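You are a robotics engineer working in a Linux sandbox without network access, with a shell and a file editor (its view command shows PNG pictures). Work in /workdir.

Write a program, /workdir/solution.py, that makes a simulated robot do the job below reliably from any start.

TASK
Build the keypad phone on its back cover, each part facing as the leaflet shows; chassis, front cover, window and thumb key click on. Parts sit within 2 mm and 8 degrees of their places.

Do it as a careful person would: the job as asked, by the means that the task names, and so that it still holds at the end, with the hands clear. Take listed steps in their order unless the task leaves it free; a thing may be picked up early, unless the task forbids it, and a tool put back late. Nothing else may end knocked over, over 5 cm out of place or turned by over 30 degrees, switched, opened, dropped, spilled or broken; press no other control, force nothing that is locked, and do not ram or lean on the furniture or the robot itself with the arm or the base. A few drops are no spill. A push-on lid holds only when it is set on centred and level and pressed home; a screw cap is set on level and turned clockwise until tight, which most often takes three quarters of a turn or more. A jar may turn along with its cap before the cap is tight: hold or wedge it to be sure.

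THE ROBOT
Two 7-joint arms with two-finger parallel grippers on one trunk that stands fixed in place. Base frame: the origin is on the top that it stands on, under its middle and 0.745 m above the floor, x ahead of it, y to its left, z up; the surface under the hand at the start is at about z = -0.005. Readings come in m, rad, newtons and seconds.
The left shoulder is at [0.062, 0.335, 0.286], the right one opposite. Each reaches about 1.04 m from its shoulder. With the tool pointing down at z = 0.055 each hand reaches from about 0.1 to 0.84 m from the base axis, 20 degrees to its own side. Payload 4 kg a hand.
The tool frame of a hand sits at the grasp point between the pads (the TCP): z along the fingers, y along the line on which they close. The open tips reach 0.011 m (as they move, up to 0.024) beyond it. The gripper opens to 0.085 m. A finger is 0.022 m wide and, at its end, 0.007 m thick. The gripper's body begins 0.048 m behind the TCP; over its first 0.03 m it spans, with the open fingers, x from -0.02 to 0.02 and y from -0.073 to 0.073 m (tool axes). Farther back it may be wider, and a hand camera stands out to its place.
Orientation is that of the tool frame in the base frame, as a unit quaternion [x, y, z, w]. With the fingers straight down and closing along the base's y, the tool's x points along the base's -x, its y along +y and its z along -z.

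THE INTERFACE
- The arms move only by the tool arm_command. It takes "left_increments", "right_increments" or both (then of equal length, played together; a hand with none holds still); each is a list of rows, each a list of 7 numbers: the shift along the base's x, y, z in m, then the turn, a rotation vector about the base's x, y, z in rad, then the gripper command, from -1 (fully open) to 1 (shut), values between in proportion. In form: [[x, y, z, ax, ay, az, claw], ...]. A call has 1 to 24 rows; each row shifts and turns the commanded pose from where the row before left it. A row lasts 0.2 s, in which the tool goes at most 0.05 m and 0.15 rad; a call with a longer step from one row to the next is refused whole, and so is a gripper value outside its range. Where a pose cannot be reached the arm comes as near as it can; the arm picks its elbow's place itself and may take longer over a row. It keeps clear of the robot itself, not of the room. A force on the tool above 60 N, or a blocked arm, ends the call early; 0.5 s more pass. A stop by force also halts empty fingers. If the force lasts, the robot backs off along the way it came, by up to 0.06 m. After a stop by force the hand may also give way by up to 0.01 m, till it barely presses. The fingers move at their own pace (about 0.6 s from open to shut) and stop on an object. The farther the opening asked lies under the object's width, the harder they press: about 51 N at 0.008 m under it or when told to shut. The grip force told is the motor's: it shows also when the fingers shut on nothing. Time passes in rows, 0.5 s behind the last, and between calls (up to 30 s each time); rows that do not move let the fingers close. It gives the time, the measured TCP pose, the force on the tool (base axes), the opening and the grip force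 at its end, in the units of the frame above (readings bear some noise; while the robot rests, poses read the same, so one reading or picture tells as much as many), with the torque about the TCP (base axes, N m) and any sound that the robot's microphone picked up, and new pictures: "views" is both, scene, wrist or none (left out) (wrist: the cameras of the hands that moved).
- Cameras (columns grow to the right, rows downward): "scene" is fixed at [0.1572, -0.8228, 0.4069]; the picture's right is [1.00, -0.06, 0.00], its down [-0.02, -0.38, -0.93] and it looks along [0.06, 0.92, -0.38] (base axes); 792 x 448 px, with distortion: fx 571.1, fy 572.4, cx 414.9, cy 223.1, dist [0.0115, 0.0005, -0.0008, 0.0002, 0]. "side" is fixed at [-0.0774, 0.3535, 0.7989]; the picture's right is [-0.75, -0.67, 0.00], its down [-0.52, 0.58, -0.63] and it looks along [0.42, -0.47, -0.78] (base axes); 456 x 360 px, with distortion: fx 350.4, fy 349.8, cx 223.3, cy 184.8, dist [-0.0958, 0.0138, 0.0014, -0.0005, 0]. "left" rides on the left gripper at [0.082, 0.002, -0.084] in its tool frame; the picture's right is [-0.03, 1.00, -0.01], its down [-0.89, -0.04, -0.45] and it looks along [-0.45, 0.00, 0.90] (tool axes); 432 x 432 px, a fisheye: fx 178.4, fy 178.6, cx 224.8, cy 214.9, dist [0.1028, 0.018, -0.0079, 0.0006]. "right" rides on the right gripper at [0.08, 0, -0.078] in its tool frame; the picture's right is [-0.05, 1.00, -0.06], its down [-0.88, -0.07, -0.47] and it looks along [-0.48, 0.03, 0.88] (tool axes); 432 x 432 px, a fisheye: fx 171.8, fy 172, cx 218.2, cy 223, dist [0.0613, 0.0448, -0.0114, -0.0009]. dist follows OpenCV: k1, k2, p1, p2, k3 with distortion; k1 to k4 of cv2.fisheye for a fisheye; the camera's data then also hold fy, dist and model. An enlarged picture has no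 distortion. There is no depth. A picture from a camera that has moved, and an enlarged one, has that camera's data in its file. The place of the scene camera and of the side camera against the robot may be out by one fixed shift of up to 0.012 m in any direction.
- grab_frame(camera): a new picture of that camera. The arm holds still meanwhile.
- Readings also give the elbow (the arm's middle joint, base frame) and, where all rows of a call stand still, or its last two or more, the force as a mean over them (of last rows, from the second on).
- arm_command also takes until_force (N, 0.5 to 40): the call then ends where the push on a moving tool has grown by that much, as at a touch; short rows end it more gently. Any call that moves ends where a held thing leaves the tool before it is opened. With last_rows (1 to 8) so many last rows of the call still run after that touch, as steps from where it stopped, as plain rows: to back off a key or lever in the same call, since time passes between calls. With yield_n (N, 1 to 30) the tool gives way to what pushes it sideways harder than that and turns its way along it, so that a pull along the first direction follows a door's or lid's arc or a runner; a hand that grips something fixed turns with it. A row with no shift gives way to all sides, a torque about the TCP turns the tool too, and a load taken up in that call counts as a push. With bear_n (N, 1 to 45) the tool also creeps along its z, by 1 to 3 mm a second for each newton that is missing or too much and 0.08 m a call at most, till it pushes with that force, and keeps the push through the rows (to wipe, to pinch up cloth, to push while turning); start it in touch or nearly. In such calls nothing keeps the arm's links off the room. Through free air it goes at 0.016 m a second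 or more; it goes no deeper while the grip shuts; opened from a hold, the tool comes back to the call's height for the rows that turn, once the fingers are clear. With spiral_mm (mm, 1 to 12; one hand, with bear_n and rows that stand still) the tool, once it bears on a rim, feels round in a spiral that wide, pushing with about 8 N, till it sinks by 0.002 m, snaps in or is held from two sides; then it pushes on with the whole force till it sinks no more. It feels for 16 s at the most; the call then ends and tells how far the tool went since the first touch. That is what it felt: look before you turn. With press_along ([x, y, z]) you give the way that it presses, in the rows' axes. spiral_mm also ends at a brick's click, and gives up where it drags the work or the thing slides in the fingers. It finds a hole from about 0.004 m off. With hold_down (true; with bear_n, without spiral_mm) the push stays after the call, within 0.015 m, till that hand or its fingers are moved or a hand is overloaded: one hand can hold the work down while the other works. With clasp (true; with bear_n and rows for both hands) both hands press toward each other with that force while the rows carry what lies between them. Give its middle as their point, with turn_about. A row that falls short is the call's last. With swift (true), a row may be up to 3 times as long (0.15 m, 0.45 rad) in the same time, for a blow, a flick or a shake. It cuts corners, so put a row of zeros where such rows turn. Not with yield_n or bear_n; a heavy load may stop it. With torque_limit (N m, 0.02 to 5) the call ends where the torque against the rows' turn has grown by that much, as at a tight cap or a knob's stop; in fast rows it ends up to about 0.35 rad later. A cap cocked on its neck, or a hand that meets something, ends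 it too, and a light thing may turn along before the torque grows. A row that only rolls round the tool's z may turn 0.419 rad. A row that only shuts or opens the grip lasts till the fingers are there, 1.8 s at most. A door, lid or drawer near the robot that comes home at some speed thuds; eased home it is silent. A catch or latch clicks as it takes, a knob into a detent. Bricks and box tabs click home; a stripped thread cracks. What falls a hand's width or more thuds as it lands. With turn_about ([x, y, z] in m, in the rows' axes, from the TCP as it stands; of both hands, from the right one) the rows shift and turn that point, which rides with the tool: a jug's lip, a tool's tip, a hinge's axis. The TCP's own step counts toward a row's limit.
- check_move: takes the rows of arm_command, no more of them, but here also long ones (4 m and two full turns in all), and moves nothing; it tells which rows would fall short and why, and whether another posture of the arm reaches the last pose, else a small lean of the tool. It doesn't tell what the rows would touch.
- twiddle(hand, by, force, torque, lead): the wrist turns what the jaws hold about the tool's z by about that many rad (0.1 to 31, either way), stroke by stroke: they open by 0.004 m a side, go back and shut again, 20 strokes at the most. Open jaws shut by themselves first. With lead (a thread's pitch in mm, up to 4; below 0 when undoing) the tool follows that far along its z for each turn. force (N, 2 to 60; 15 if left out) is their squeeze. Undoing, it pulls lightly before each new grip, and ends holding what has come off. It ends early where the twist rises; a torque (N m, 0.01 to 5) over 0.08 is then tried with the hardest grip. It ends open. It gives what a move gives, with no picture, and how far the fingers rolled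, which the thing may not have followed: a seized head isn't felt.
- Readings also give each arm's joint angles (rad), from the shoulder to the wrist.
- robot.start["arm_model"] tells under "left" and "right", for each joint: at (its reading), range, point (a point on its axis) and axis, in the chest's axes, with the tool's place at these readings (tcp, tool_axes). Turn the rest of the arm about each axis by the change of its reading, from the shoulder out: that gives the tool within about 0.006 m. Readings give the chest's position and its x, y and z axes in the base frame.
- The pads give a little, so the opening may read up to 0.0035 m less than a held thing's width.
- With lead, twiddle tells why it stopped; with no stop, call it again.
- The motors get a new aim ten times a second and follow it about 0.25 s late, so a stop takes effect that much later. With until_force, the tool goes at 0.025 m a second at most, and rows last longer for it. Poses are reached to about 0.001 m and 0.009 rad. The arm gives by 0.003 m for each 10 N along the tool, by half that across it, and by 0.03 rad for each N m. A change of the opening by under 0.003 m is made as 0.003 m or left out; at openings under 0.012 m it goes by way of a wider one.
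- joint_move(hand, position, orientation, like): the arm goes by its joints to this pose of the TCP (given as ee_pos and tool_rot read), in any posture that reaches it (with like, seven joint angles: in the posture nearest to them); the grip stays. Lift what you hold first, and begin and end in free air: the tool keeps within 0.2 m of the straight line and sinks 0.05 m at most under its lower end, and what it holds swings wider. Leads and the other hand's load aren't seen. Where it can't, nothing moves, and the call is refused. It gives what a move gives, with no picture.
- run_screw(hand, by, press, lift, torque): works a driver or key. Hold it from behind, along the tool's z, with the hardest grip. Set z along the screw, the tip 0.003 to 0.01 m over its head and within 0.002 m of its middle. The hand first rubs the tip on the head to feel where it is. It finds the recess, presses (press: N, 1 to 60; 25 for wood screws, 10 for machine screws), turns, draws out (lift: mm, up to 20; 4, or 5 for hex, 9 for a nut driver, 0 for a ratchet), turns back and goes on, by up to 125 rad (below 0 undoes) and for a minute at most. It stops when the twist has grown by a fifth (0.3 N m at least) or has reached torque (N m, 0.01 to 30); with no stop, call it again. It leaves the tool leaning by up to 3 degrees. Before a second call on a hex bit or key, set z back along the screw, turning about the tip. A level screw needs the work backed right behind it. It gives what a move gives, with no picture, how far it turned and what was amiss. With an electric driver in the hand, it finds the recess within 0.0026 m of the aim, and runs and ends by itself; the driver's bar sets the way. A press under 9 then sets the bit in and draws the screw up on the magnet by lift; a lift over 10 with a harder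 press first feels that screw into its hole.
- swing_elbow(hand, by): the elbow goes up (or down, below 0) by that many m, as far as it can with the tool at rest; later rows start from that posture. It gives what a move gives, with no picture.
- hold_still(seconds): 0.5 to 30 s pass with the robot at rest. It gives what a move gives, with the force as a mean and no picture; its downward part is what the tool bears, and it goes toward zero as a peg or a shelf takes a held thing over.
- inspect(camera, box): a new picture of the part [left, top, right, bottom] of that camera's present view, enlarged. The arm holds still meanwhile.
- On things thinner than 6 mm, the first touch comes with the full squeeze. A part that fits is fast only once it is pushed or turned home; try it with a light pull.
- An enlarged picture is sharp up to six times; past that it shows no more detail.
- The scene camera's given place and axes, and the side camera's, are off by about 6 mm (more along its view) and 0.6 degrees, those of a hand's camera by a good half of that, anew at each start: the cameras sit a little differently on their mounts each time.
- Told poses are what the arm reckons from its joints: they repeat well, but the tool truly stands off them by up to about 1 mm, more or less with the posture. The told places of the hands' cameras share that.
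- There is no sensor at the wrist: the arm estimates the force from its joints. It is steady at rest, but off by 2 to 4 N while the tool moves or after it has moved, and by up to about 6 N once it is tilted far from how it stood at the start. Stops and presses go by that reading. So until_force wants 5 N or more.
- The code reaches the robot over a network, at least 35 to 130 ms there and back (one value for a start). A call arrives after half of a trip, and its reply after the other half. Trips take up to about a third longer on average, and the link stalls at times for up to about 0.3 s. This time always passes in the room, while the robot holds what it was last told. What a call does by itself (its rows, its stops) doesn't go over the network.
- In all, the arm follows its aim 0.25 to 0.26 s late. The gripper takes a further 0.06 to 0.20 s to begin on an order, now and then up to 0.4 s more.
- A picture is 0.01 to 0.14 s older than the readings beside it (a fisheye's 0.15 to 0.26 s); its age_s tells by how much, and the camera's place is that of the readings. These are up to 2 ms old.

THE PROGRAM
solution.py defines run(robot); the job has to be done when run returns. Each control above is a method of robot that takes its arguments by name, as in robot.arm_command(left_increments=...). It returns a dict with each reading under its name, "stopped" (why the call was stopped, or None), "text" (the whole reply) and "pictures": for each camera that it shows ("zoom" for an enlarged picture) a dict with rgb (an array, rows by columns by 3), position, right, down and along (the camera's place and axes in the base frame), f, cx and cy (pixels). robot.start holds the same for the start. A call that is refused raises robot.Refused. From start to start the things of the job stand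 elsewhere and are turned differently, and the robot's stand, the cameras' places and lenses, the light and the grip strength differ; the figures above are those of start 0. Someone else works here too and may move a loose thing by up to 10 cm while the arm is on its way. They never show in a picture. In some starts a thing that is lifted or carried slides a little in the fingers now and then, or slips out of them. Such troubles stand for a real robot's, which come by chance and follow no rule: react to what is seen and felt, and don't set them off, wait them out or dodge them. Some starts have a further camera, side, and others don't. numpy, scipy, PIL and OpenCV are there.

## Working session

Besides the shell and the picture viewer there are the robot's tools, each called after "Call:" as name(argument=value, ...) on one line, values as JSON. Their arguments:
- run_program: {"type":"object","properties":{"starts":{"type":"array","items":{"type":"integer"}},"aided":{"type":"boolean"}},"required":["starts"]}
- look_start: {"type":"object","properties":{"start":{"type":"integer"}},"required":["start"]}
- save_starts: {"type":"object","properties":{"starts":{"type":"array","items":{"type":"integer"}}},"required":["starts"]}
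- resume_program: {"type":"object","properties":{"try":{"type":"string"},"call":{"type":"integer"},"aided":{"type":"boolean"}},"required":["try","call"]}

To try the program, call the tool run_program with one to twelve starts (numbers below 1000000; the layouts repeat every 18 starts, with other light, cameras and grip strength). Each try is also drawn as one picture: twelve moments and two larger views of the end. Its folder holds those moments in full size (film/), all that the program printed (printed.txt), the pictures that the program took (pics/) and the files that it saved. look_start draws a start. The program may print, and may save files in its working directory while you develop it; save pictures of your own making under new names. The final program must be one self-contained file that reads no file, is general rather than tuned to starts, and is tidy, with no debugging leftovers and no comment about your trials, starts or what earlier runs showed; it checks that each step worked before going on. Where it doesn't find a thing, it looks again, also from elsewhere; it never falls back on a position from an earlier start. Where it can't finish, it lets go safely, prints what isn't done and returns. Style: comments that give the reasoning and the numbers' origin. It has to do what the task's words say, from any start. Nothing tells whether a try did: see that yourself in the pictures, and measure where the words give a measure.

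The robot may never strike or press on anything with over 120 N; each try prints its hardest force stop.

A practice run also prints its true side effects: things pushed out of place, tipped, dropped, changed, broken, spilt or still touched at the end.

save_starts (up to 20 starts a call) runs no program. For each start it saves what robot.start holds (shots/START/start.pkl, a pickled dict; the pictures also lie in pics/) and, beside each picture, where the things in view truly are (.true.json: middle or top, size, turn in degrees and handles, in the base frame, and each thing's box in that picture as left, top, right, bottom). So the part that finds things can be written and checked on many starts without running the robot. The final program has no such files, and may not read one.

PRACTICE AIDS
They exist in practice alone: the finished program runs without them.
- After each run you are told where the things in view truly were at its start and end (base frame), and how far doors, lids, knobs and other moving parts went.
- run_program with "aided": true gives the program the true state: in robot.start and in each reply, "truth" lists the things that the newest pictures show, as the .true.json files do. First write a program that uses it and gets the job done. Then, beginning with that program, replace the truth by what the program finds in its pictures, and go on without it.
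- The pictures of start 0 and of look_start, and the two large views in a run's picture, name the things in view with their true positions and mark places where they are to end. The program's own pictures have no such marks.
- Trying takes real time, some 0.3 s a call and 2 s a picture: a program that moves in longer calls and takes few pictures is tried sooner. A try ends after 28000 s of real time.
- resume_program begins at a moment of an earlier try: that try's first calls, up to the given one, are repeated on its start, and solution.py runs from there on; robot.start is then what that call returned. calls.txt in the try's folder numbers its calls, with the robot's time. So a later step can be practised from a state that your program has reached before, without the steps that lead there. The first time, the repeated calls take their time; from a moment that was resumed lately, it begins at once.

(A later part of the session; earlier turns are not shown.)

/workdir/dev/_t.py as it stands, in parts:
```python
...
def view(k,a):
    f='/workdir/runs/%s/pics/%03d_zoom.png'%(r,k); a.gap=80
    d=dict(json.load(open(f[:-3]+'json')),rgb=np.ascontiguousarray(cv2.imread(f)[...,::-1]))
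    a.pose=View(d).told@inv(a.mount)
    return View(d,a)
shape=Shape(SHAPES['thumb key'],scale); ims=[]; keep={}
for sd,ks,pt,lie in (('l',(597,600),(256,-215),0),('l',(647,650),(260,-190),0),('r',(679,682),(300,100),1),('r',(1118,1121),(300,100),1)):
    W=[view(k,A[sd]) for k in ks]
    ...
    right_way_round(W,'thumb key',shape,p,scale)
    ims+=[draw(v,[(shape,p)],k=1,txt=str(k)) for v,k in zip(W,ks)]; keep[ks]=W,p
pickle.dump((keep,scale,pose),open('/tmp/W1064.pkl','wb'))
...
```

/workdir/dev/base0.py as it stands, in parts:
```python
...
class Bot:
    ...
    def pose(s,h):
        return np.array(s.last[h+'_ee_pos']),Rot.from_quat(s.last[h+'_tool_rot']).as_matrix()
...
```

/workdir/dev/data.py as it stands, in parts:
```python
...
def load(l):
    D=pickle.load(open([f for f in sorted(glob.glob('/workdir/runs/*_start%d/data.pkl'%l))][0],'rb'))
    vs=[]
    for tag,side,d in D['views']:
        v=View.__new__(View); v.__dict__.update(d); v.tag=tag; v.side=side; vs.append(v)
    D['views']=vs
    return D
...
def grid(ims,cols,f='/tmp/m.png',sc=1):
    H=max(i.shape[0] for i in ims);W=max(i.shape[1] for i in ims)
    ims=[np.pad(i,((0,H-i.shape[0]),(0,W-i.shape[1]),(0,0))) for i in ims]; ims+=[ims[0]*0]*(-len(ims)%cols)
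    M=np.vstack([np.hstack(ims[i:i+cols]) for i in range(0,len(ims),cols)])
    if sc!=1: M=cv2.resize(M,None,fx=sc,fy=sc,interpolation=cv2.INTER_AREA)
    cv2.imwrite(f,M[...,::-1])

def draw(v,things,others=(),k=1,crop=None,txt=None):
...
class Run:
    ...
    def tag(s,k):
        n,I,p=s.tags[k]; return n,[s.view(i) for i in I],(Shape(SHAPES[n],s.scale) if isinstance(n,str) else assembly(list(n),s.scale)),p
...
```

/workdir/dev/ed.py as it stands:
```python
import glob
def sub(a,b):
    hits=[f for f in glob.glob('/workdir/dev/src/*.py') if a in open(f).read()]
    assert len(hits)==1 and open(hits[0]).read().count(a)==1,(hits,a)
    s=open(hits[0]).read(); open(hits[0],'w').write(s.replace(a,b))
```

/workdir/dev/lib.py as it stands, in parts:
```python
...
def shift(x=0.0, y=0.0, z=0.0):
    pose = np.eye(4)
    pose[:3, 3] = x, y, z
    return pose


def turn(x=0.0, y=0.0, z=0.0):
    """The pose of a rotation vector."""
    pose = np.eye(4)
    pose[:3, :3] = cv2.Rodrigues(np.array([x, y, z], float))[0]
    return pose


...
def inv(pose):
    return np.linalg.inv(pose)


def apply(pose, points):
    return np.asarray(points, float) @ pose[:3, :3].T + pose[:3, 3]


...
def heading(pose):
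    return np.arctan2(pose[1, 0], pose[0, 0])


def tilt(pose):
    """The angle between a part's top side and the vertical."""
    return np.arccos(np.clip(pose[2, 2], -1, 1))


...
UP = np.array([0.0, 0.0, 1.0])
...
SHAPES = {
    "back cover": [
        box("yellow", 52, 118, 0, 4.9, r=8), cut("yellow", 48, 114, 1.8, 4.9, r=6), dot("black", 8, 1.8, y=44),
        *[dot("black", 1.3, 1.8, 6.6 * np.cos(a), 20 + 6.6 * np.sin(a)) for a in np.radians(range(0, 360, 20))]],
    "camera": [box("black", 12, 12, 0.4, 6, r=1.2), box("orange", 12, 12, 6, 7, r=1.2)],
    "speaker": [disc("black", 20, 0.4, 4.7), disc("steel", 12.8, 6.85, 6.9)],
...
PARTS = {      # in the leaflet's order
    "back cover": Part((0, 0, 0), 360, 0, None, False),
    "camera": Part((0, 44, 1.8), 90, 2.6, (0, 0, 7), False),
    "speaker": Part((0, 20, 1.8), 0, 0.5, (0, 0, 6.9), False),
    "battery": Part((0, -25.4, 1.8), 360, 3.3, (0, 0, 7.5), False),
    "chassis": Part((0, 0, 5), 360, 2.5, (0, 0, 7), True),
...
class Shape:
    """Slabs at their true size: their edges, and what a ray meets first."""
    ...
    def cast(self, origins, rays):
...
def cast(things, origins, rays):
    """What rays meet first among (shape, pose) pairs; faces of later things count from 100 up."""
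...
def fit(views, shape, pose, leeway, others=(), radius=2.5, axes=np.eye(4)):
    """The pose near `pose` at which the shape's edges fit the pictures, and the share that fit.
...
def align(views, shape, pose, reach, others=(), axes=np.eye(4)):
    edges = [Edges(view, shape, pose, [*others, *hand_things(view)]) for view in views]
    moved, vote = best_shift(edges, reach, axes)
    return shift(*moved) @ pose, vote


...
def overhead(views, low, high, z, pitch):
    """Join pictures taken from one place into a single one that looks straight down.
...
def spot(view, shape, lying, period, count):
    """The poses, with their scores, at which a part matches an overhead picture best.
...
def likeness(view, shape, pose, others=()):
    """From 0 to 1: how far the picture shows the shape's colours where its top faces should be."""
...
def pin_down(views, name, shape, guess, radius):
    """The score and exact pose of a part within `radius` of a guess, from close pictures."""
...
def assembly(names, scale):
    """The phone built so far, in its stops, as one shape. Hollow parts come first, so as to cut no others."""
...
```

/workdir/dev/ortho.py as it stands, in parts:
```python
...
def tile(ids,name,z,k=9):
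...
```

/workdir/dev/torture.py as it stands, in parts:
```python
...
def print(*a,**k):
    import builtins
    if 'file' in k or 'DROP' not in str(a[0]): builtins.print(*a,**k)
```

View /tmp/m.png

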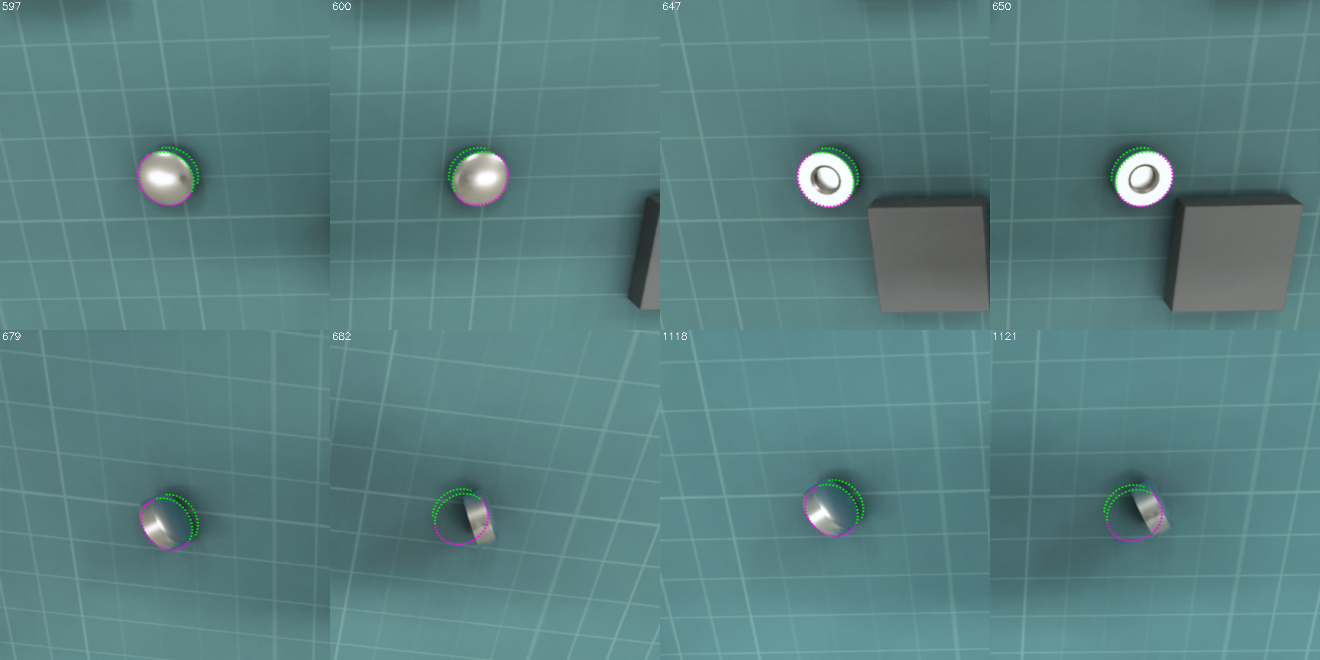

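```bash
cd /workdir; grep -n '"buzzer", "thumb key"' dev/src/*.py dev/lib.py; cat dev/src/15_shape.py; cat > dev/_u.py <<'EOF'
from data import *
keep,scale,ph=pickle.load(open('/tmp/W1064.pkl','rb'))
shape=Shape(SHAPES['thumb key'],scale); ims=[]
for ks in ((679,682),(1118,1121)):
    W,_=keep[ks]; res=[]
    for a in range(0,180,15):
        g=shift(300,100,6)@turn(z=np.radians(a))@turn(x=np.pi/2)@shift(*-shape.middle)
        g,v=align(W,shape,g,(4,4,2))
        p,s=fit(W,shape,g,[2,2,2,.1,.1,.08])
        res.append((s,a,v,p))
    for s,a,v,p in sorted(res,key=lambda r:-r[0])[:3]: print(a,'%.2f %.2f'%(v,s),apply(p,shape.middle),np.degrees(tilt(p)),[round(likeness(w,shape,p),2) for w in W])
    p=max(res,key=lambda r:r[0])[3]
    ims+=[draw(v,[(shape,p)],k=4,crop=330) for v in W]
    for v in W:
        flat=overhead([v],np.array([270,70]),np.array([330,130]),6,0.5)
        print([(round(s,2),apply(q,shape.middle).round(),round(np.degrees(heading(q)))) for s,q in spot(flat,shape,turn(x=np.pi/2),180,2)])
grid(ims,4)
EOF
dev/py dev/_u.py
```

```text
dev/src/35_spot.py:137:    if name in ("buzzer", "thumb key"):
dev/lib.py:684:    if name in ("buzzer", "thumb key"):
def seems_symmetric(name):
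    """Such a part may yet have a right way round, so it is turned no more than it has to be."""
    return 0 < PARTS[name].period < 360


def tip_reach(gap):
    """How far the fingertips stand beyond the TCP: they swing on 57.5 mm links,
    from 10.6 mm when open to 23.8 mm when shut."""
    return np.sqrt(57.5 ** 2 - (gap / 2 - 5.6) ** 2) - 33.4


# One finger in its own axes: x outward from the gripping face, y from the tip toward the palm,
# z toward the camera. The short pieces stand for the tip's rounded corners.
FINGER = [box("pad", 5, 32.3, -11, 11, 4.1, 21.15), box("rubber", 1.5, 32.3, -11, 11, 0.85, 21.15),
          box("pad", 5, 4, -10, 10, 4.1, 4.05), box("rubber", 1.5, 4, -10, 10, 0.85, 4.05),
          box("unseen", 6.5, 3, -9, 7, 3.35, 1.5), box("unseen", 14, 30, -8, 8, 13.6, 25)]

# Typical look of each material in the hand cameras, and of the shiny ones where they mirror the lamp.
RGB = {"yellow": (178, 130, 30), "black": (52, 52, 54), "orange": (180, 98, 35), "steel": (145, 146, 147),
       "blue": (52, 72, 150), "gold": (190, 160, 60), "red": (148, 42, 45), "green": (48, 108, 60),
       "glass": (39, 41, 42), "grey": (80, 84, 85), "white": (170, 168, 164), "clear": (84, 96, 100),
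       "brass": (125, 95, 25), "rubber": (28, 28, 30), "pad": (98, 96, 93), "unseen": (30, 30, 30),
       "brown": (72, 60, 33), "ground": (85, 130, 155)}
GLARE = {"yellow": [(230, 170, 35), (225, 205, 65)], "gold": [(250, 230, 95), (255, 250, 160), (255, 250, 205)],
         "blue": [(140, 150, 215)], "steel": [(205, 205, 205), (255, 255, 255)]}
MATERIALS = list(RGB)
GROUND, UNSEEN = MATERIALS.index("ground"), MATERIALS.index("unseen")
PALETTE = np.array(list(RGB.values()), float)

Hits = namedtuple("Hits", "depth material upright face")


def outside(slab, points):
    """Distance of points from a slab's outline, seen from above; negative inside."""
    beyond = np.abs(points[..., :2] - (slab.x, slab.y)) - (slab.w / 2 - slab.r, slab.h / 2 - slab.r)
    return norm(np.maximum(beyond, 0)) + np.minimum(beyond.max(-1), 0) - slab.r


def outline(slab):
    """Points along a slab's outline, with their outward normals."""
    half = np.array([slab.w, slab.h]) / 2 - slab.r
    spacing = np.clip((slab.w + slab.h) / 30, 0.7, 2.0) * (1.5 if slab.kind == "mark" else 1)
    points, normals = [], []
    corners = half * [(1, 1), (-1, 1), (-1, -1), (1, -1)]
    for k in range(4):
        count = int(round(norm(corners[k] - corners[k - 1]) / spacing))
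        bend = int(round(slab.r * np.pi / 2 / spacing))
        stops = [(corners[k - 1] + (corners[k] - corners[k - 1]) * (i + 0.5) / count, k) for i in range(count)]
        stops += [(corners[k], k + (i + 0.5) / bend) for i in range(bend)]
        for centre, quarter in stops:
            normals.append([np.cos(quarter * np.pi / 2), np.sin(quarter * np.pi / 2), 0])
            points.append([*(centre + (slab.x, slab.y)), 0] + slab.r * np.array(normals[-1]))
    return np.reshape(points, (-1, 3)), np.reshape(normals, (-1, 3))


class Shape:
    """Slabs at their true size: their edges, and what a ray meets first."""

    def __init__(self, slabs, scale=1.0):
        self.slabs = [Slab(s.colour, *(scale * np.array(s[1:-1], float)), s.kind) for s in slabs]
        self.body = self.slabs[0]
        self.height = max(s.z1 for s in self.slabs)
        self.radius = np.hypot(self.body.w / 2 - self.body.r, self.body.h / 2 - self.body.r) + self.body.r
        self.middle = np.array([self.body.x, self.body.y, self.height / 2])
        self.round = self.body.r > 0.49 * self.body.w
        self.small = self.radius < 15
        rims = []
        for slab in self.slabs:
            points, normals = outline(slab)
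            for z, cap in ((slab.z1, 1), (slab.z0, -1))[:1 if slab.kind == "mark" else 2]:
                cap = cap if slab.kind == "solid" else 0
                rims.append(np.c_[points + (0, 0, z), normals, np.cross(normals, UP), np.full(len(points), cap)])
        if self.small and not self.round:      # it may lie on its side, where its corners make half of the outline
            for x, y, z in itertools.product((-1, 1), (-1, 1), np.arange(1, self.height - 0.5, 0.7)):
                corner = np.array([x, y]) * (np.array([self.body.w, self.body.h]) / 2 - 0.2 * self.body.r)
                rims.append([[*corner, z, x, y, 0, *UP, 0]])
        rims = np.concatenate(rims)
        self.points, self.normals, self.tangents, self.caps = rims[:, :3], rims[:, 3:6], rims[:, 6:9], rims[:, 9]

    @staticmethod
    def span(slab, origins, rays):
        """Where rays enter and leave a slab, and whether they do so by its sides."""
        count = 4 if slab.r == 0 else 8 if slab.r < 1.6 else 32
        angles = np.arange(count) * 2 * np.pi / count
        sides = np.stack([np.cos(angles), np.sin(angles), 0 * angles], axis=1)
        reach = np.abs(sides) @ (slab.w / 2 - slab.r, slab.h / 2 - slab.r, 0) + slab.r + sides @ (slab.x, slab.y, 0)
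        planes = np.vstack([sides, (0, 0, 1), (0, 0, -1)]).T
        rate = rays @ planes
        rate[rate == 0] = 1e-12
        depth = (np.r_[reach, slab.z1, -slab.z0] - origins @ planes) / rate
        entries, exits = np.where(rate < 0, depth, -np.inf), np.where(rate > 0, depth, np.inf)
        near, far = entries.max(1), exits.min(1)
        miss = near >= far
        near[miss] = far[miss] = np.inf
        return near, far, entries.argmax(1) < count, exits.argmin(1) < count

    def cast(self, origins, rays):
        spans = {i: self.span(s, origins, rays) for i, s in enumerate(self.slabs) if s.kind != "mark"}
        depth, face = np.full(len(rays), np.inf), np.full(len(rays), -1)
        upright = np.zeros(len(rays), bool)
        for i, (near, far, near_side, far_side) in spans.items():
            at, side = (near, near_side) if self.slabs[i].kind == "solid" else (far, far_side)
            filled = np.zeros(len(rays), bool)
            for j, (start, end, _, _) in spans.items():
                filled[(start < at + 0.01) & (at + 0.01 < end)] = self.slabs[j].kind == "solid"
            first = filled & (at < depth)
            depth[first], face[first], upright[first] = at[first], i, side[first]
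        flat = np.flatnonzero((face >= 0) & ~upright)
        spots = np.broadcast_to(origins, rays.shape)[flat] + rays[flat] * depth[flat, None]
        for i, slab in enumerate(self.slabs):
            if slab.kind == "mark":
                face[flat[(np.abs(spots[:, 2] - slab.z1) < 0.6) & (outside(slab, spots) < 0)]] = i
        materials = np.array([MATERIALS.index(s.colour) for s in self.slabs] + [GROUND])
        return Hits(depth, materials[face], upright, face)


def cast(things, origins, rays):
    """What rays meet first among (shape, pose) pairs; faces of later things count from 100 up."""
    best = None
    for k, (shape, pose) in enumerate(things):
        back = inv(pose)
        hits = shape.cast(apply(back, origins), rays @ back[:3, :3].T)
        hits = hits._replace(face=hits.face + 100 * k)
        best = hits if best is None else Hits(*(np.where(hits.depth < best.depth, a, b) for a, b in zip(hits, best)))
    return best


def paint(hits, ground=RGB["ground"]):
    """The colours to expect; the light comes from above, so sides are darker."""
    colours = PALETTE[hits.material] * np.where(hits.upright, 0.55, 1)[:, None]
    return np.where((hits.material == GROUND)[:, None], ground, colours)


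FINGER_SHAPE = Shape(FINGER)
LINKAGE_SHAPE = Shape([box("unseen", 44, 150, -60, 0)])


def finger_poses(gap):
    """The fingers in the tool frame; one is the other's mirror image."""
    return [np.array([[0, 0, 1, 0], [sign, 0, 0, sign * gap / 2], [0, -1, 0, tip_reach(gap)], [0, 0, 0, 1]])
            for sign in (1, -1)]


def hand_things(view):
    """The fingers and their linkage, which hide part of a hand camera's picture."""
    return [*[(FINGER_SHAPE, view.tool @ pose) for pose in finger_poses(view.gap)],
            (LINKAGE_SHAPE, view.tool @ shift(z=tip_reach(view.gap) - 38))]


90 0.16 0.20 [301.16 102.93   4.38] 88.98213910566498 [0.28, 0.34]
30 0.36 0.17 [303.39  95.37   6.27] 85.87277226120028 [0.35, 0.29]
105 0.15 0.16 [301.98 103.7    4.43] 93.76105135516758 [0.3, 0.34]
[(np.float32(0.26), array([302.,  96.,   2.]), 23), (np.float32(0.2), array([299., 102.,   2.]), 23)]
[(np.float32(0.5), array([300., 100.,   2.]), 23), (np.float32(0.18), array([306., 102.,   2.]), 23)]
90 0.13 0.18 [300.69  97.23   8.1 ] 83.16438045665802 [0.32, 0.29]
105 0.17 0.14 [301.7   98.13   8.18] 89.13023611978808 [0.32, 0.29]
45 0.13 0.13 [304.4   96.15   7.6 ] 89.37668673894748 [0.31, 0.54]
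[(np.float32(0.28), array([304.,  98.,   2.]), 23), (np.float32(0.19), array([302., 103.,   2.]), 30)]
[(np.float32(0.51), array([302.,  95.,   2.]), 23), (np.float32(0.18), array([308.,  98.,   2.]), 23)]
```

View /tmp/m.png

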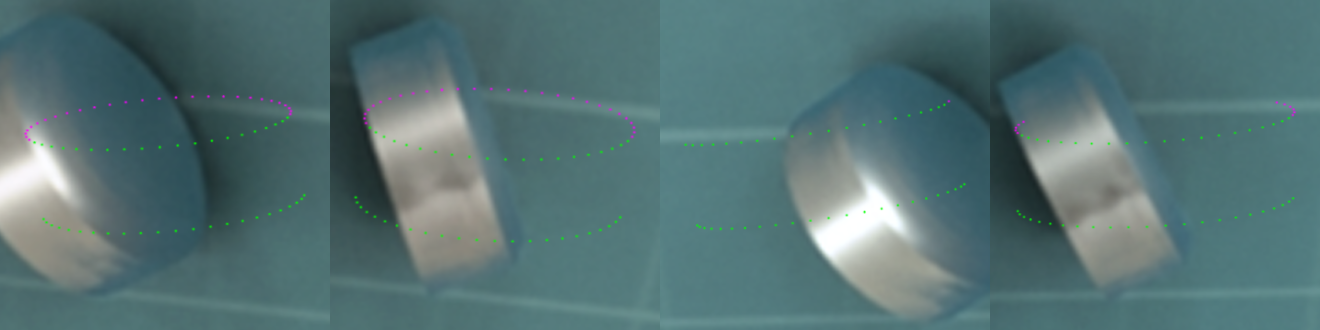

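```bash
cd /workdir; cat runs/056_start1064/pics/679_zoom.json | head -c 700; echo; sed -i "s/('r',(679,682)/('l',(679,682)/; s/('r',(1118,1121)/('l',(1118,1121)/" dev/_t.py; dev/py dev/_t.py | tail -4; dev/py dev/_u.py
```

```text
{"position": [0.2604, 0.1604, 0.1689], "right": [0.0043, 0.9996, -0.0266], "down": [0.8647, 0.0097, 0.5021], "along": [0.5022, -0.0252, -0.8644], "f": 927.1, "cx": 560.7, "cy": 531.2, "age_s": 0.18}
(679, 682) 0.14 [293.4 103.4  17.6  87.4   0.5   0.5] 87.43064176086922 [0.89, 0.36] [293.45 101.53  17.73]
 telltale 0.12 0.13
(1118, 1121) 0.10 [302.2  98.5  -2.    9.    9.6   0. ] 13.198059438463126 [0.57, 0.34] [302.53  98.19  -0.17]
 telltale 0.10 0.07
30 0.30 0.18 [297.83  97.47   7.46] 90.06877684765963 [0.86, 0.29]
90 0.17 0.16 [299.49  99.95   6.77] 93.17784126404248 [0.39, 0.38]
105 0.20 0.16 [299.89  99.58   4.41] 89.51708174742515 [0.44, 0.38]
[(np.float32(0.24), array([298.,  96.,   2.]), 23), (np.float32(0.2), array([295., 102.,   2.]), 23)]
[(np.float32(0.44), array([298., 103.,   2.]), 23), (np.float32(0.16), array([330.,  70.,   2.]), 0)]
30 0.36 0.19 [303.59  95.03   5.41] 86.48502037948997 [0.36, 0.28]
90 0.16 0.16 [301.05 102.26   4.08] 87.54703325750386 [0.29, 0.34]
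105 0.16 0.16 [301.91 103.07   4.47] 92.57759289665128 [0.3, 0.34]
[(np.float32(0.26), array([302.,  97.,   2.]), 23), (np.float32(0.2), array([299., 102.,   2.]), 23)]
[(np.float32(0.49), array([301.,  99.,   2.]), 23), (np.float32(0.16), array([306., 102.,   2.]), 23)]
```

View /tmp/m.png

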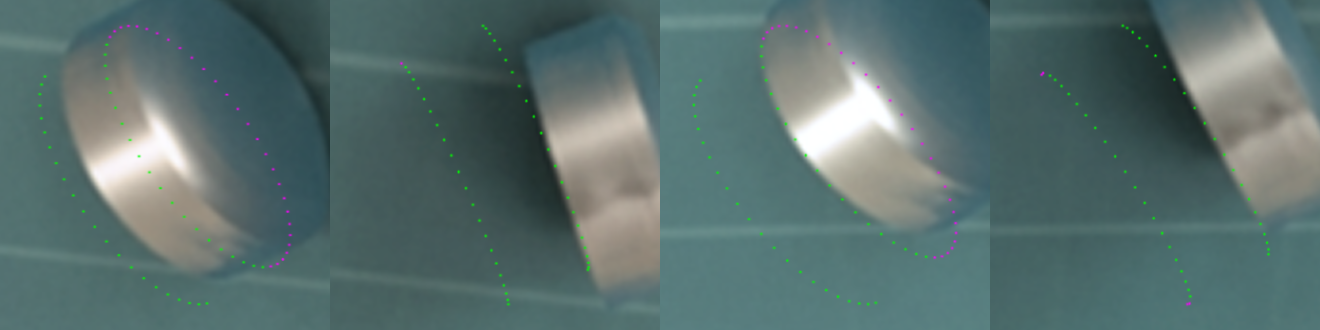

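```bash
cd /workdir
cp dev/lib.py /tmp/lib_old.py
cat > dev/_e.py <<'EOF'
from ed import sub
sub('''        hits = hits._replace(face=hits.face + 100 * k)
''','''        on_side = shape.small and abs(pose[2, 2]) < 0.5      # then it is its top and underside that stand upright
        hits = hits._replace(face=hits.face + 100 * k, upright=hits.upright ^ on_side)
''')
sub('''(hits.face < 99) & (hits.upright == (abs(pose[2, 2]) < 0.5))''','''(hits.face < 99) & ~hits.upright''')
EOF
dev/py dev/_e.py; cat dev/src/*.py > dev/lib.py;  sed -i "s/('l',(679,682)/('r',(679,682)/; s/k=1,txt=str(k)/k=4,crop=330,txt=str(k)/" dev/_t.py; dev/py dev/_t.py | tail -4; ls runs/*/meta.pkl | wc -l
```

```text
(679, 682) 0.45 [299.6 101.3   6.7  99.7  17.3  23.6] 100.17993034999868 [0.95, 0.95] [300.4   99.63   6.35]
 telltale 0.00 0.00
(1118, 1121) 0.46 [299.8 100.9   5.8  97.2  26.6  15.9] 100.30303341358993 [0.95, 0.93] [300.59  99.27   5.41]
 telltale 0.00 0.00
69
```

View /tmp/m.png

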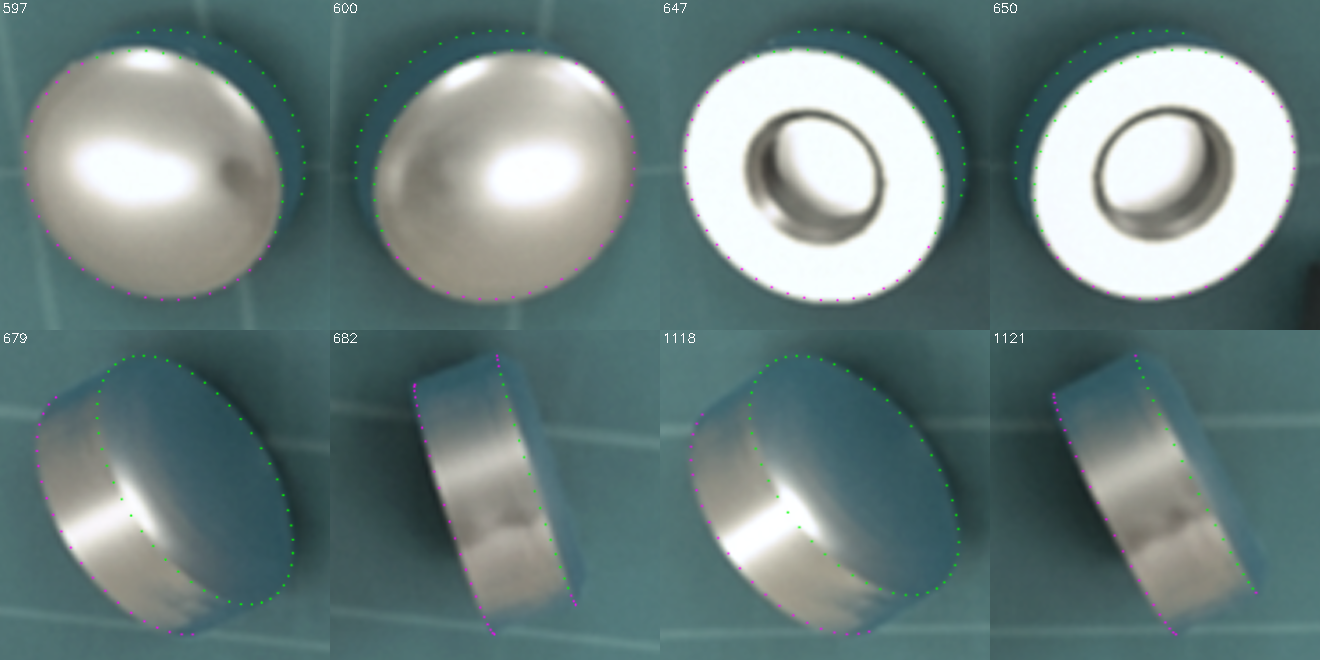

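```bash
cd /workdir; cat > dev/_v.py <<'EOF'
from data import *
import importlib.util,os
sp=importlib.util.spec_from_file_location('old','/tmp/lib_old.py'); old=importlib.util.module_from_spec(sp); sp.loader.exec_module(old); old.note=lambda *a:None
cnt=Counter()
for f in sorted(glob.glob('/workdir/runs/*/meta.pkl'))[::-1]:
    r=f.split('/')[-2]; R=Run(r)
    if not R.files: continue
    for k,(n,I,p) in enumerate(R.tags):
        if isinstance(n,str) and n in('camera','speaker','earpiece','buzzer','thumb key') and p is not None and len(I)==2 and abs(p[2,2])<0.5 and cnt[n,r]<2 and cnt[n]<9:
            try: n,V,sh,p=R.tag(k)
            except Exception as e: continue
            s0,p0=old.pin_down(V,n,sh,p,sh.radius+25)
            if s0<0.25: continue
            cnt[n,r]+=1; cnt[n]+=1
            s1,p1=pin_down(V,n,sh,p,sh.radius+25)
            print(r,k,n,'%.2f -> %.2f'%(s0,s1),apply(p1,sh.middle)-apply(p0,sh.middle),'%.0f %.0f'%(np.degrees(tilt(p0)),np.degrees(tilt(p1))),'%.2f'%(p0[:3,2]@p1[:3,2]),flush=True)
EOF
timeout 550 dev/py dev/_v.py
```

```text
036_start117 37 earpiece 0.76 -> 0.83 [-0. -0.  0.] 90 90 -1.00
036_start117 38 earpiece 0.56 -> 0.59 [-0.18 -0.08 -0.41] 90 85 1.00
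036_start115 38 speaker 0.29 -> 0.38 [-1.41 -2.29  5.02] 94 90 1.00
036_start115 39 speaker 0.34 -> 0.33 [-0.06 -0.04  0.09] 90 90 1.00
036_start110 3 camera 0.34 -> 0.37 [1.59 3.89 3.81] 85 178 -0.07
036_start110 5 camera 0.32 -> 0.26 [-0.03  0.01 -0.  ] 62 62 1.00
036_start106 11 camera 0.70 -> 0.67 [-0.01 -0.02  0.03] 90 90 1.00
036_start106 12 camera 0.77 -> 0.81 [-0.03 -0.01 -0.01] 90 90 1.00
036_start104 60 earpiece 0.72 -> 0.73 [-0.    0.01 -0.07] 90 90 1.00
036_start104 61 earpiece 0.62 -> 0.57 [ 0.02 -0.03 -0.18] 90 90 1.00
036_start102 55 buzzer 0.30 -> 0.31 [ 0.89 -0.2   2.38] 119 90 0.86
036_start102 56 buzzer 0.26 -> 0.32 [ 4.51 -5.45 -9.46] 90 90 0.99
035_start102 5 camera 0.78 -> 0.79 [ 0.   -0.06  0.08] 90 90 1.00
035_start102 6 camera 0.73 -> 0.77 [ 0.04 -0.03  0.08] 90 90 1.00
034_start102 14 camera 0.36 -> 0.40 [ 4.99 -2.17 -2.21] 87 115 0.88
034_start102 15 camera 0.35 -> 0.36 [-10.12   8.57  -1.41] 113 84 0.88
029_start45 29 earpiece 0.61 -> 0.70 [-0.   -0.    0.02] 90 90 1.00
029_start45 30 earpiece 0.48 -> 0.58 [-0.22 -0.13 -0.52] 90 84 0.99
024_start35 80 thumb key 0.34 -> 0.20 [ 2.41 -9.63 13.59] 76 87 0.01
024_start35 84 thumb key 0.28 -> 0.21 [-2.02 -3.2   6.92] 108 32 0.10
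024_start20 80 thumb key 0.32 -> 0.21 [-0.01 -3.16 -3.88] 108 87 0.94
024_start20 81 thumb key 0.36 -> 0.16 [-0.4  3.1  2.6] 56 0 0.56
023_start31 90 camera 0.28 -> 0.28 [28.6  -8.66 -3.7 ] 118 16 -0.26
022_start23 2 speaker 0.76 -> 0.76 [0. 0. 0.] 180 180 1.00
022_start23 3 speaker 0.77 -> 0.77 [0. 0. 0.] 180 180 1.00
022_start23 6 buzzer 0.49 -> 0.49 [0. 0. 0.] 0 0 1.00
022_start23 7 buzzer 0.53 -> 0.53 [0. 0. 0.] 3 3 1.00
022_start23 10 thumb key 0.81 -> 0.81 [0. 0. 0.] 0 0 1.00
022_start23 11 thumb key 0.77 -> 0.77 [0. 0. 0.] 0 0 1.00
017_start9 28 earpiece 0.54 -> 0.65 [-0.01 -0.    0.  ] 90 90 1.00
017_start9 29 earpiece 0.51 -> 0.59 [-0.22 -0.1  -0.48] 90 84 1.00
015_start9 25 earpiece 0.55 -> 0.63 [-0.01 -0.   -0.  ] 90 90 1.00
```

```bash
cd /workdir; head -15 dev/_t.py > dev/_w.py; cat >> dev/_w.py <<'EOF'
shape=Shape(SHAPES['thumb key'],scale); built=assembly(list(PARTS)[:-1],scale)
Z=sorted(int(f.split('/')[-1].split('_')[0]) for f in glob.glob('/workdir/runs/%s/pics/*_zoom.png'%r))
for k,pt in ((775,(280,40)),(804,(245,25)),(822,(270,-20)),(828,(250,-5)),(834,(220,15)),(840,(240,-5)),(846,(245,25)),(1009,(260,5)),(1049,(340,10)),(1056,(310,20)),(1307,(310,-5))):
    ks=(k,Z[Z.index(k)+1])
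    for sd in 'rl':
        W=[view(k,A[sd]) for k in ks]
        g=shift(*pt,18)@shift(*-shape.middle)
        s,p=pin_down(W,'thumb key',shape,g,shape.radius+25)
        P=apply(p,shape.points); d=50-cast([(built,pose)],P+50*UP,np.tile(-UP,(len(P),1))).depth
        print(ks,sd,'%.2f'%s,'%.0f'%np.degrees(tilt(p)),apply(inv(pose)@p,shape.middle),np.percentile(np.maximum(d,-9),(50,75,90)),flush=True)
EOF
timeout 550 dev/py dev/_w.py
```

```text
[280.3  13.2   0.5  -0.    0.  -95.9] 0.9668648087176855 [0.22 0.5  0.61 0.7  0.78 0.44 0.84 0.57] [1.02 1.02 0.95]
[280.2  12.9  -0.5   0.    0.1 -95.9] 0.9677264201997428 [0.68 0.42 0.73 0.67 0.78 0.59 0.84 0.56] [1.06 1.02 0.92]
(775, 778) r 0.29 14 [ -8.34 -27.6   13.32] [ 7.97  9.8  10.92]
(775, 778) l 0.32 27 [-10.2  -32.41  20.23] [1.06 2.71 4.88]
(804, 807) r 0.41 82 [ -3.77 -58.75  15.93] [-9.    4.43  9.32]
(804, 807) l 0.38 80 [  5.76 -41.07  30.66] [-9.   -5.24 -3.84]
(822, 825) r 0.52 69 [25.11  2.66 13.53] [ 2.16  9.94 12.37]
(822, 825) l 0.30 34 [ 11.23 -32.33  21.09] [-0.14  1.94  4.41]
(828, 831) r 0.20 91 [ 20.27 -30.89  19.76] [1.05 5.16 6.73]
(828, 831) l 0.44 84 [ -1.35 -59.72   3.9 ] [2.87 7.06 8.49]
(834, 837) r 0.44 68 [  6.73 -33.53  -3.73] [25.02 28.86 30.14]
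(834, 837) l 0.51 67 [  6.38 -40.84  10.71] [10.58 14.38 15.7 ]
(840, 843) r 0.37 81 [  1.85 -59.92  -5.83] [12.61 16.75 18.16]
(840, 843) l 0.43 81 [ -0.41 -63.27   1.55] [ 5.23  9.36 10.77]
(846, 850) r 0.46 82 [  1.06 -61.11   5.7 ] [1.07 5.23 6.63]
(846, 850) l 0.32 18 [-10.48 -42.51  18.66] [2.63 4.38 5.91]
(1009, 1012) r 0.29 71 [-22.85  -0.71  14.28] [ 3.97  7.69 11.64]
(1009, 1012) l 0.32 37 [-10.34 -42.41  20.98] [0.31 2.35 4.69]
(1049, 1052) r 0.27 76 [ 3.6  68.32 -0.31] [-9.   -9.    2.48]
(1049, 1052) l 0.45 76 [ 2.28 64.63  4.33] [-1.64  2.88  7.52]
(1056, 1059) r 0.37 83 [ 2.74  6.01 -3.12] [26.25 30.39 31.83]
(1056, 1059) l 0.25 49 [-29.95   2.51   8.47] [-1.98  1.69  4.02]
(1307, 1310) r 0.36 76 [24.93  5.87 12.7 ] [ 1.09  7.51 12.25]
(1307, 1310) l 0.35 102 [23.57  0.75 20.92] [-1.64  4.34  6.14]
```

```bash
cd /workdir; ls dev/*.py | tr '\n' ' '; cat dev/map.py; cat dev/torture.py; cat dev/debug.py; cat > dev/_v2.py <<'EOF'
from data import *
import importlib.util,os
sp=importlib.util.spec_from_file_location('old','/tmp/lib_old.py'); old=importlib.util.module_from_spec(sp); sp.loader.exec_module(old); old.note=lambda *a:None
ims=[]
for r,k in (('036_start115',38),('036_start102',55),('036_start102',56),('036_start110',3)):
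    R=Run(r); n,V,sh,p=R.tag(k)
    for f,t in ((old.pin_down,'old'),(pin_down,'new')):
        s,q=f(V,n,sh,p,sh.radius+25); print(r,k,t,s,apply(q,sh.middle),np.degrees(tilt(q)))
        ims+=[draw(v,[(sh,q)],k=3,crop=220,txt='%s %s %.2f'%(t,n,s)) for v in V]
grid(ims,4)
EOF
dev/py dev/_v2.py
```

```text
dev/_a.py dev/_e.py dev/_t.py dev/_t2.py dev/_t3.py dev/_t4.py dev/_t5.py dev/_t6.py dev/_u.py dev/_v.py dev/_w.py dev/ba.py dev/base0.py dev/board_test.py dev/calib_all.py dev/cast.py dev/collect.py dev/cover_test.py dev/cover_test2.py dev/data.py dev/debug.py dev/ed.py dev/exp_head.py dev/exp_truth.py dev/extreme.py dev/final.py dev/final_037.py dev/final_038.py dev/final_053.py dev/final_056.py dev/label.py dev/layouts.py dev/lib.py dev/map.py dev/margins.py dev/mkbench.py dev/mont.py dev/offs.py dev/ortho.py dev/pics.py dev/pin_test.py dev/probe.py dev/rank.py dev/refine.py dev/scores.py dev/seat_test.py dev/show.py dev/spot_test.py dev/stats_.py dev/summ.py dev/t129.py dev/t40.py dev/top1.py dev/torture.py dev/torture2.py dev/trial1.py dev/where.py import sys,glob
r=sys.argv[1]; a,b=map(int,sys.argv[2:4])
P=iter(sorted(int(f.split('/')[-1].split('_')[0]) for f in glob.glob('/workdir/runs/%s/pics/*_zoom.png'%r))); k=0; t0=0
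for l in open('/workdir/runs/%s/calls.txt'%r):
    w=l.split()
    if w[3]=='inspect': k=next(P)
    if a<=k<b or k==b and w[3]=='inspect': print('%s:%s'%(w[0],'PIC%d'%k if w[3]=='inspect' else w[3][:3]+'%.1f'%(float(w[1])-t0)),end=' ')
    t0=float(w[1])
print()

_B=[None]; _rng=np.random.default_rng(); _drops=Counter()
_init=Builder.__init__
def _i(s,r): _init(s,r); _B[0]=s
Builder.__init__=_i
_follow=Arm.follow
def _f(s,*path,pace=Arm.ROW_MM,rest=0,**o):
    b=_B[0]
    if b and b.held and b.holding() and pace in (8,20) and _drops[b.held[0]]<2 and _rng.random()<(.4 if pace==20 else .06):
        rows=[]
        for start,goal in zip([s.aim,*path],path):
            row=s.row(start,goal); count=max(1,int(np.ceil(max(1000*norm(row[:3])/pace,norm(row[3:6])/s.ROW_RAD))))
            rows+=[[*(row[:6]/count).tolist(),float(row[6])] for _ in range(count)]
        k=int(len(rows)*_rng.random()**.6); rows=(rows+[[0]*6+[rows[0][6]] for _ in range(2)])[:k+2]
        for r in rows[k:]: r[6]=1-2*(b.held[1].width+4)/85
        for i in range(0,len(rows),24):
            rep=s.robot.arm_command(**{s.side+'_increments':rows[i:i+24]}); s.read(rep)
            if rep['stopped']: break
        s.aim=s.pose; _drops[b.held[0]]+=1
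        raise Trouble('DROP %s'%np.round(apply(inv(b.phone),s.pose[:3,3])))
    return _follow(s,*path,pace=pace,rest=rest,**o)
Arm.follow=_f
def print(*a,**k):
    import builtins
    if 'file' in k or 'DROP' not in str(a[0]): builtins.print(*a,**k)


import pickle as _pickle, time as _time
_log=[None]; _views=[]; _tags=[]; _t0=_time.time()
np.set_printoptions(precision=2,suppress=True,linewidth=200)
def note(*a):
    if _log[0] is None: _log[0]=open('log.txt','w',1)
    print(*a,*(['t=%d'%(_time.time()-_t0),'@%d'%_n[0]] if a[0]=='==' else ['@%d'%_n[0]] if a[0]=='TROUBLE' or a[0].startswith(('  grip','  lower')) else []),file=_log[0])
def six(p): return np.round(np.r_[p[:3,3],np.degrees(rotvec(p))],1)
def keep(v): v.index=len(_views); _views.append(v)
def tag(name,views,pose): _tags.append((name,[v.index for v in views],pose)); return '#%d'%(len(_tags)-1)
def dump(b):
    _pickle.dump(dict(views=[{k:x for k,x in v.__dict__.items() if k!='rgb'} for v in _views],tags=_tags,scale=b.scale,phones={a.side:p for a,p in b.phones.items()},axes=b.axes,mat_bounds=b.mat_bounds,mats={a.side:p for a,p in b.mat_colours.items()}),open('meta.pkl','wb'))
    note('==','end')
import re as _re
class _Spy:
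    def __init__(s,r): s.r=r; s.f=open('trace.txt','w',1); s.n=0; s.start=r.start; s.Refused=r.Refused
    def __getattr__(s,name):
        fn=getattr(s.r,name)
        def call(**k):
            s.n+=1; _n[0]=s.n; rep=fn(**k)
            if name in('arm_command','joint_move','hold_still','swing_elbow'):
                side=k.get('hand') or ('left' if 'left_increments' in k else 'right'); rows=np.array(k.get(side+'_increments',[[0]*7]))
                extra=[l for l in rep['text'].split('\n') if not _re.match(r'(time_s|left_|right_|chest|truth)',l)]
                print(s.n,name[:3],side[0],len(rows),np.round(rows[:,:3].sum(0)*1000,1),np.round(np.degrees(rows[:,3:6].sum(0)),1),'%.1f'%((1-rows[-1,6])*42.5),{a:b for a,b in k.items() if 'incr' not in a and name[0]=='a'} or '',
                      '->',np.round(1000*np.array(rep[side+'_ee_pos']),1),np.array(rep[side+'_ft_force']),'%.1f'%(1000*rep[side+'_finger_gap']),rep[side+'_grip_force'],'t',rep['time_s'],'|',np.array(rep[side+'_joint angles']),' '.join(extra)[:200],file=s.f)
            return rep
        return call
_n=[0]; _run=run
def run(robot): _run(_Spy(robot))
036_start115 38 old 0.2868864607574267 [337.41 192.82   4.05] 94.29168157921815
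036_start115 38 new 0.3757770984126781 [336.   190.53   9.07] 90.00137134057496
036_start102 55 old 0.2974442379875307 [272.81  27.73  -1.77] 119.2555211061041
036_start102 55 new 0.30905485833083124 [273.7   27.53   0.61] 89.97894924514843
036_start102 56 old 0.2625487428347201 [271.61  29.98   4.67] 90.00377913715641
036_start102 56 new 0.3248470222728912 [276.11  24.53  -4.78] 89.99612750225404
036_start110 3 old 0.3375958527252394 [325.4   95.48   5.01] 85.2020453159969
036_start110 3 new 0.36521993752393855 [326.99  99.36   8.82] 178.17724991359995
```

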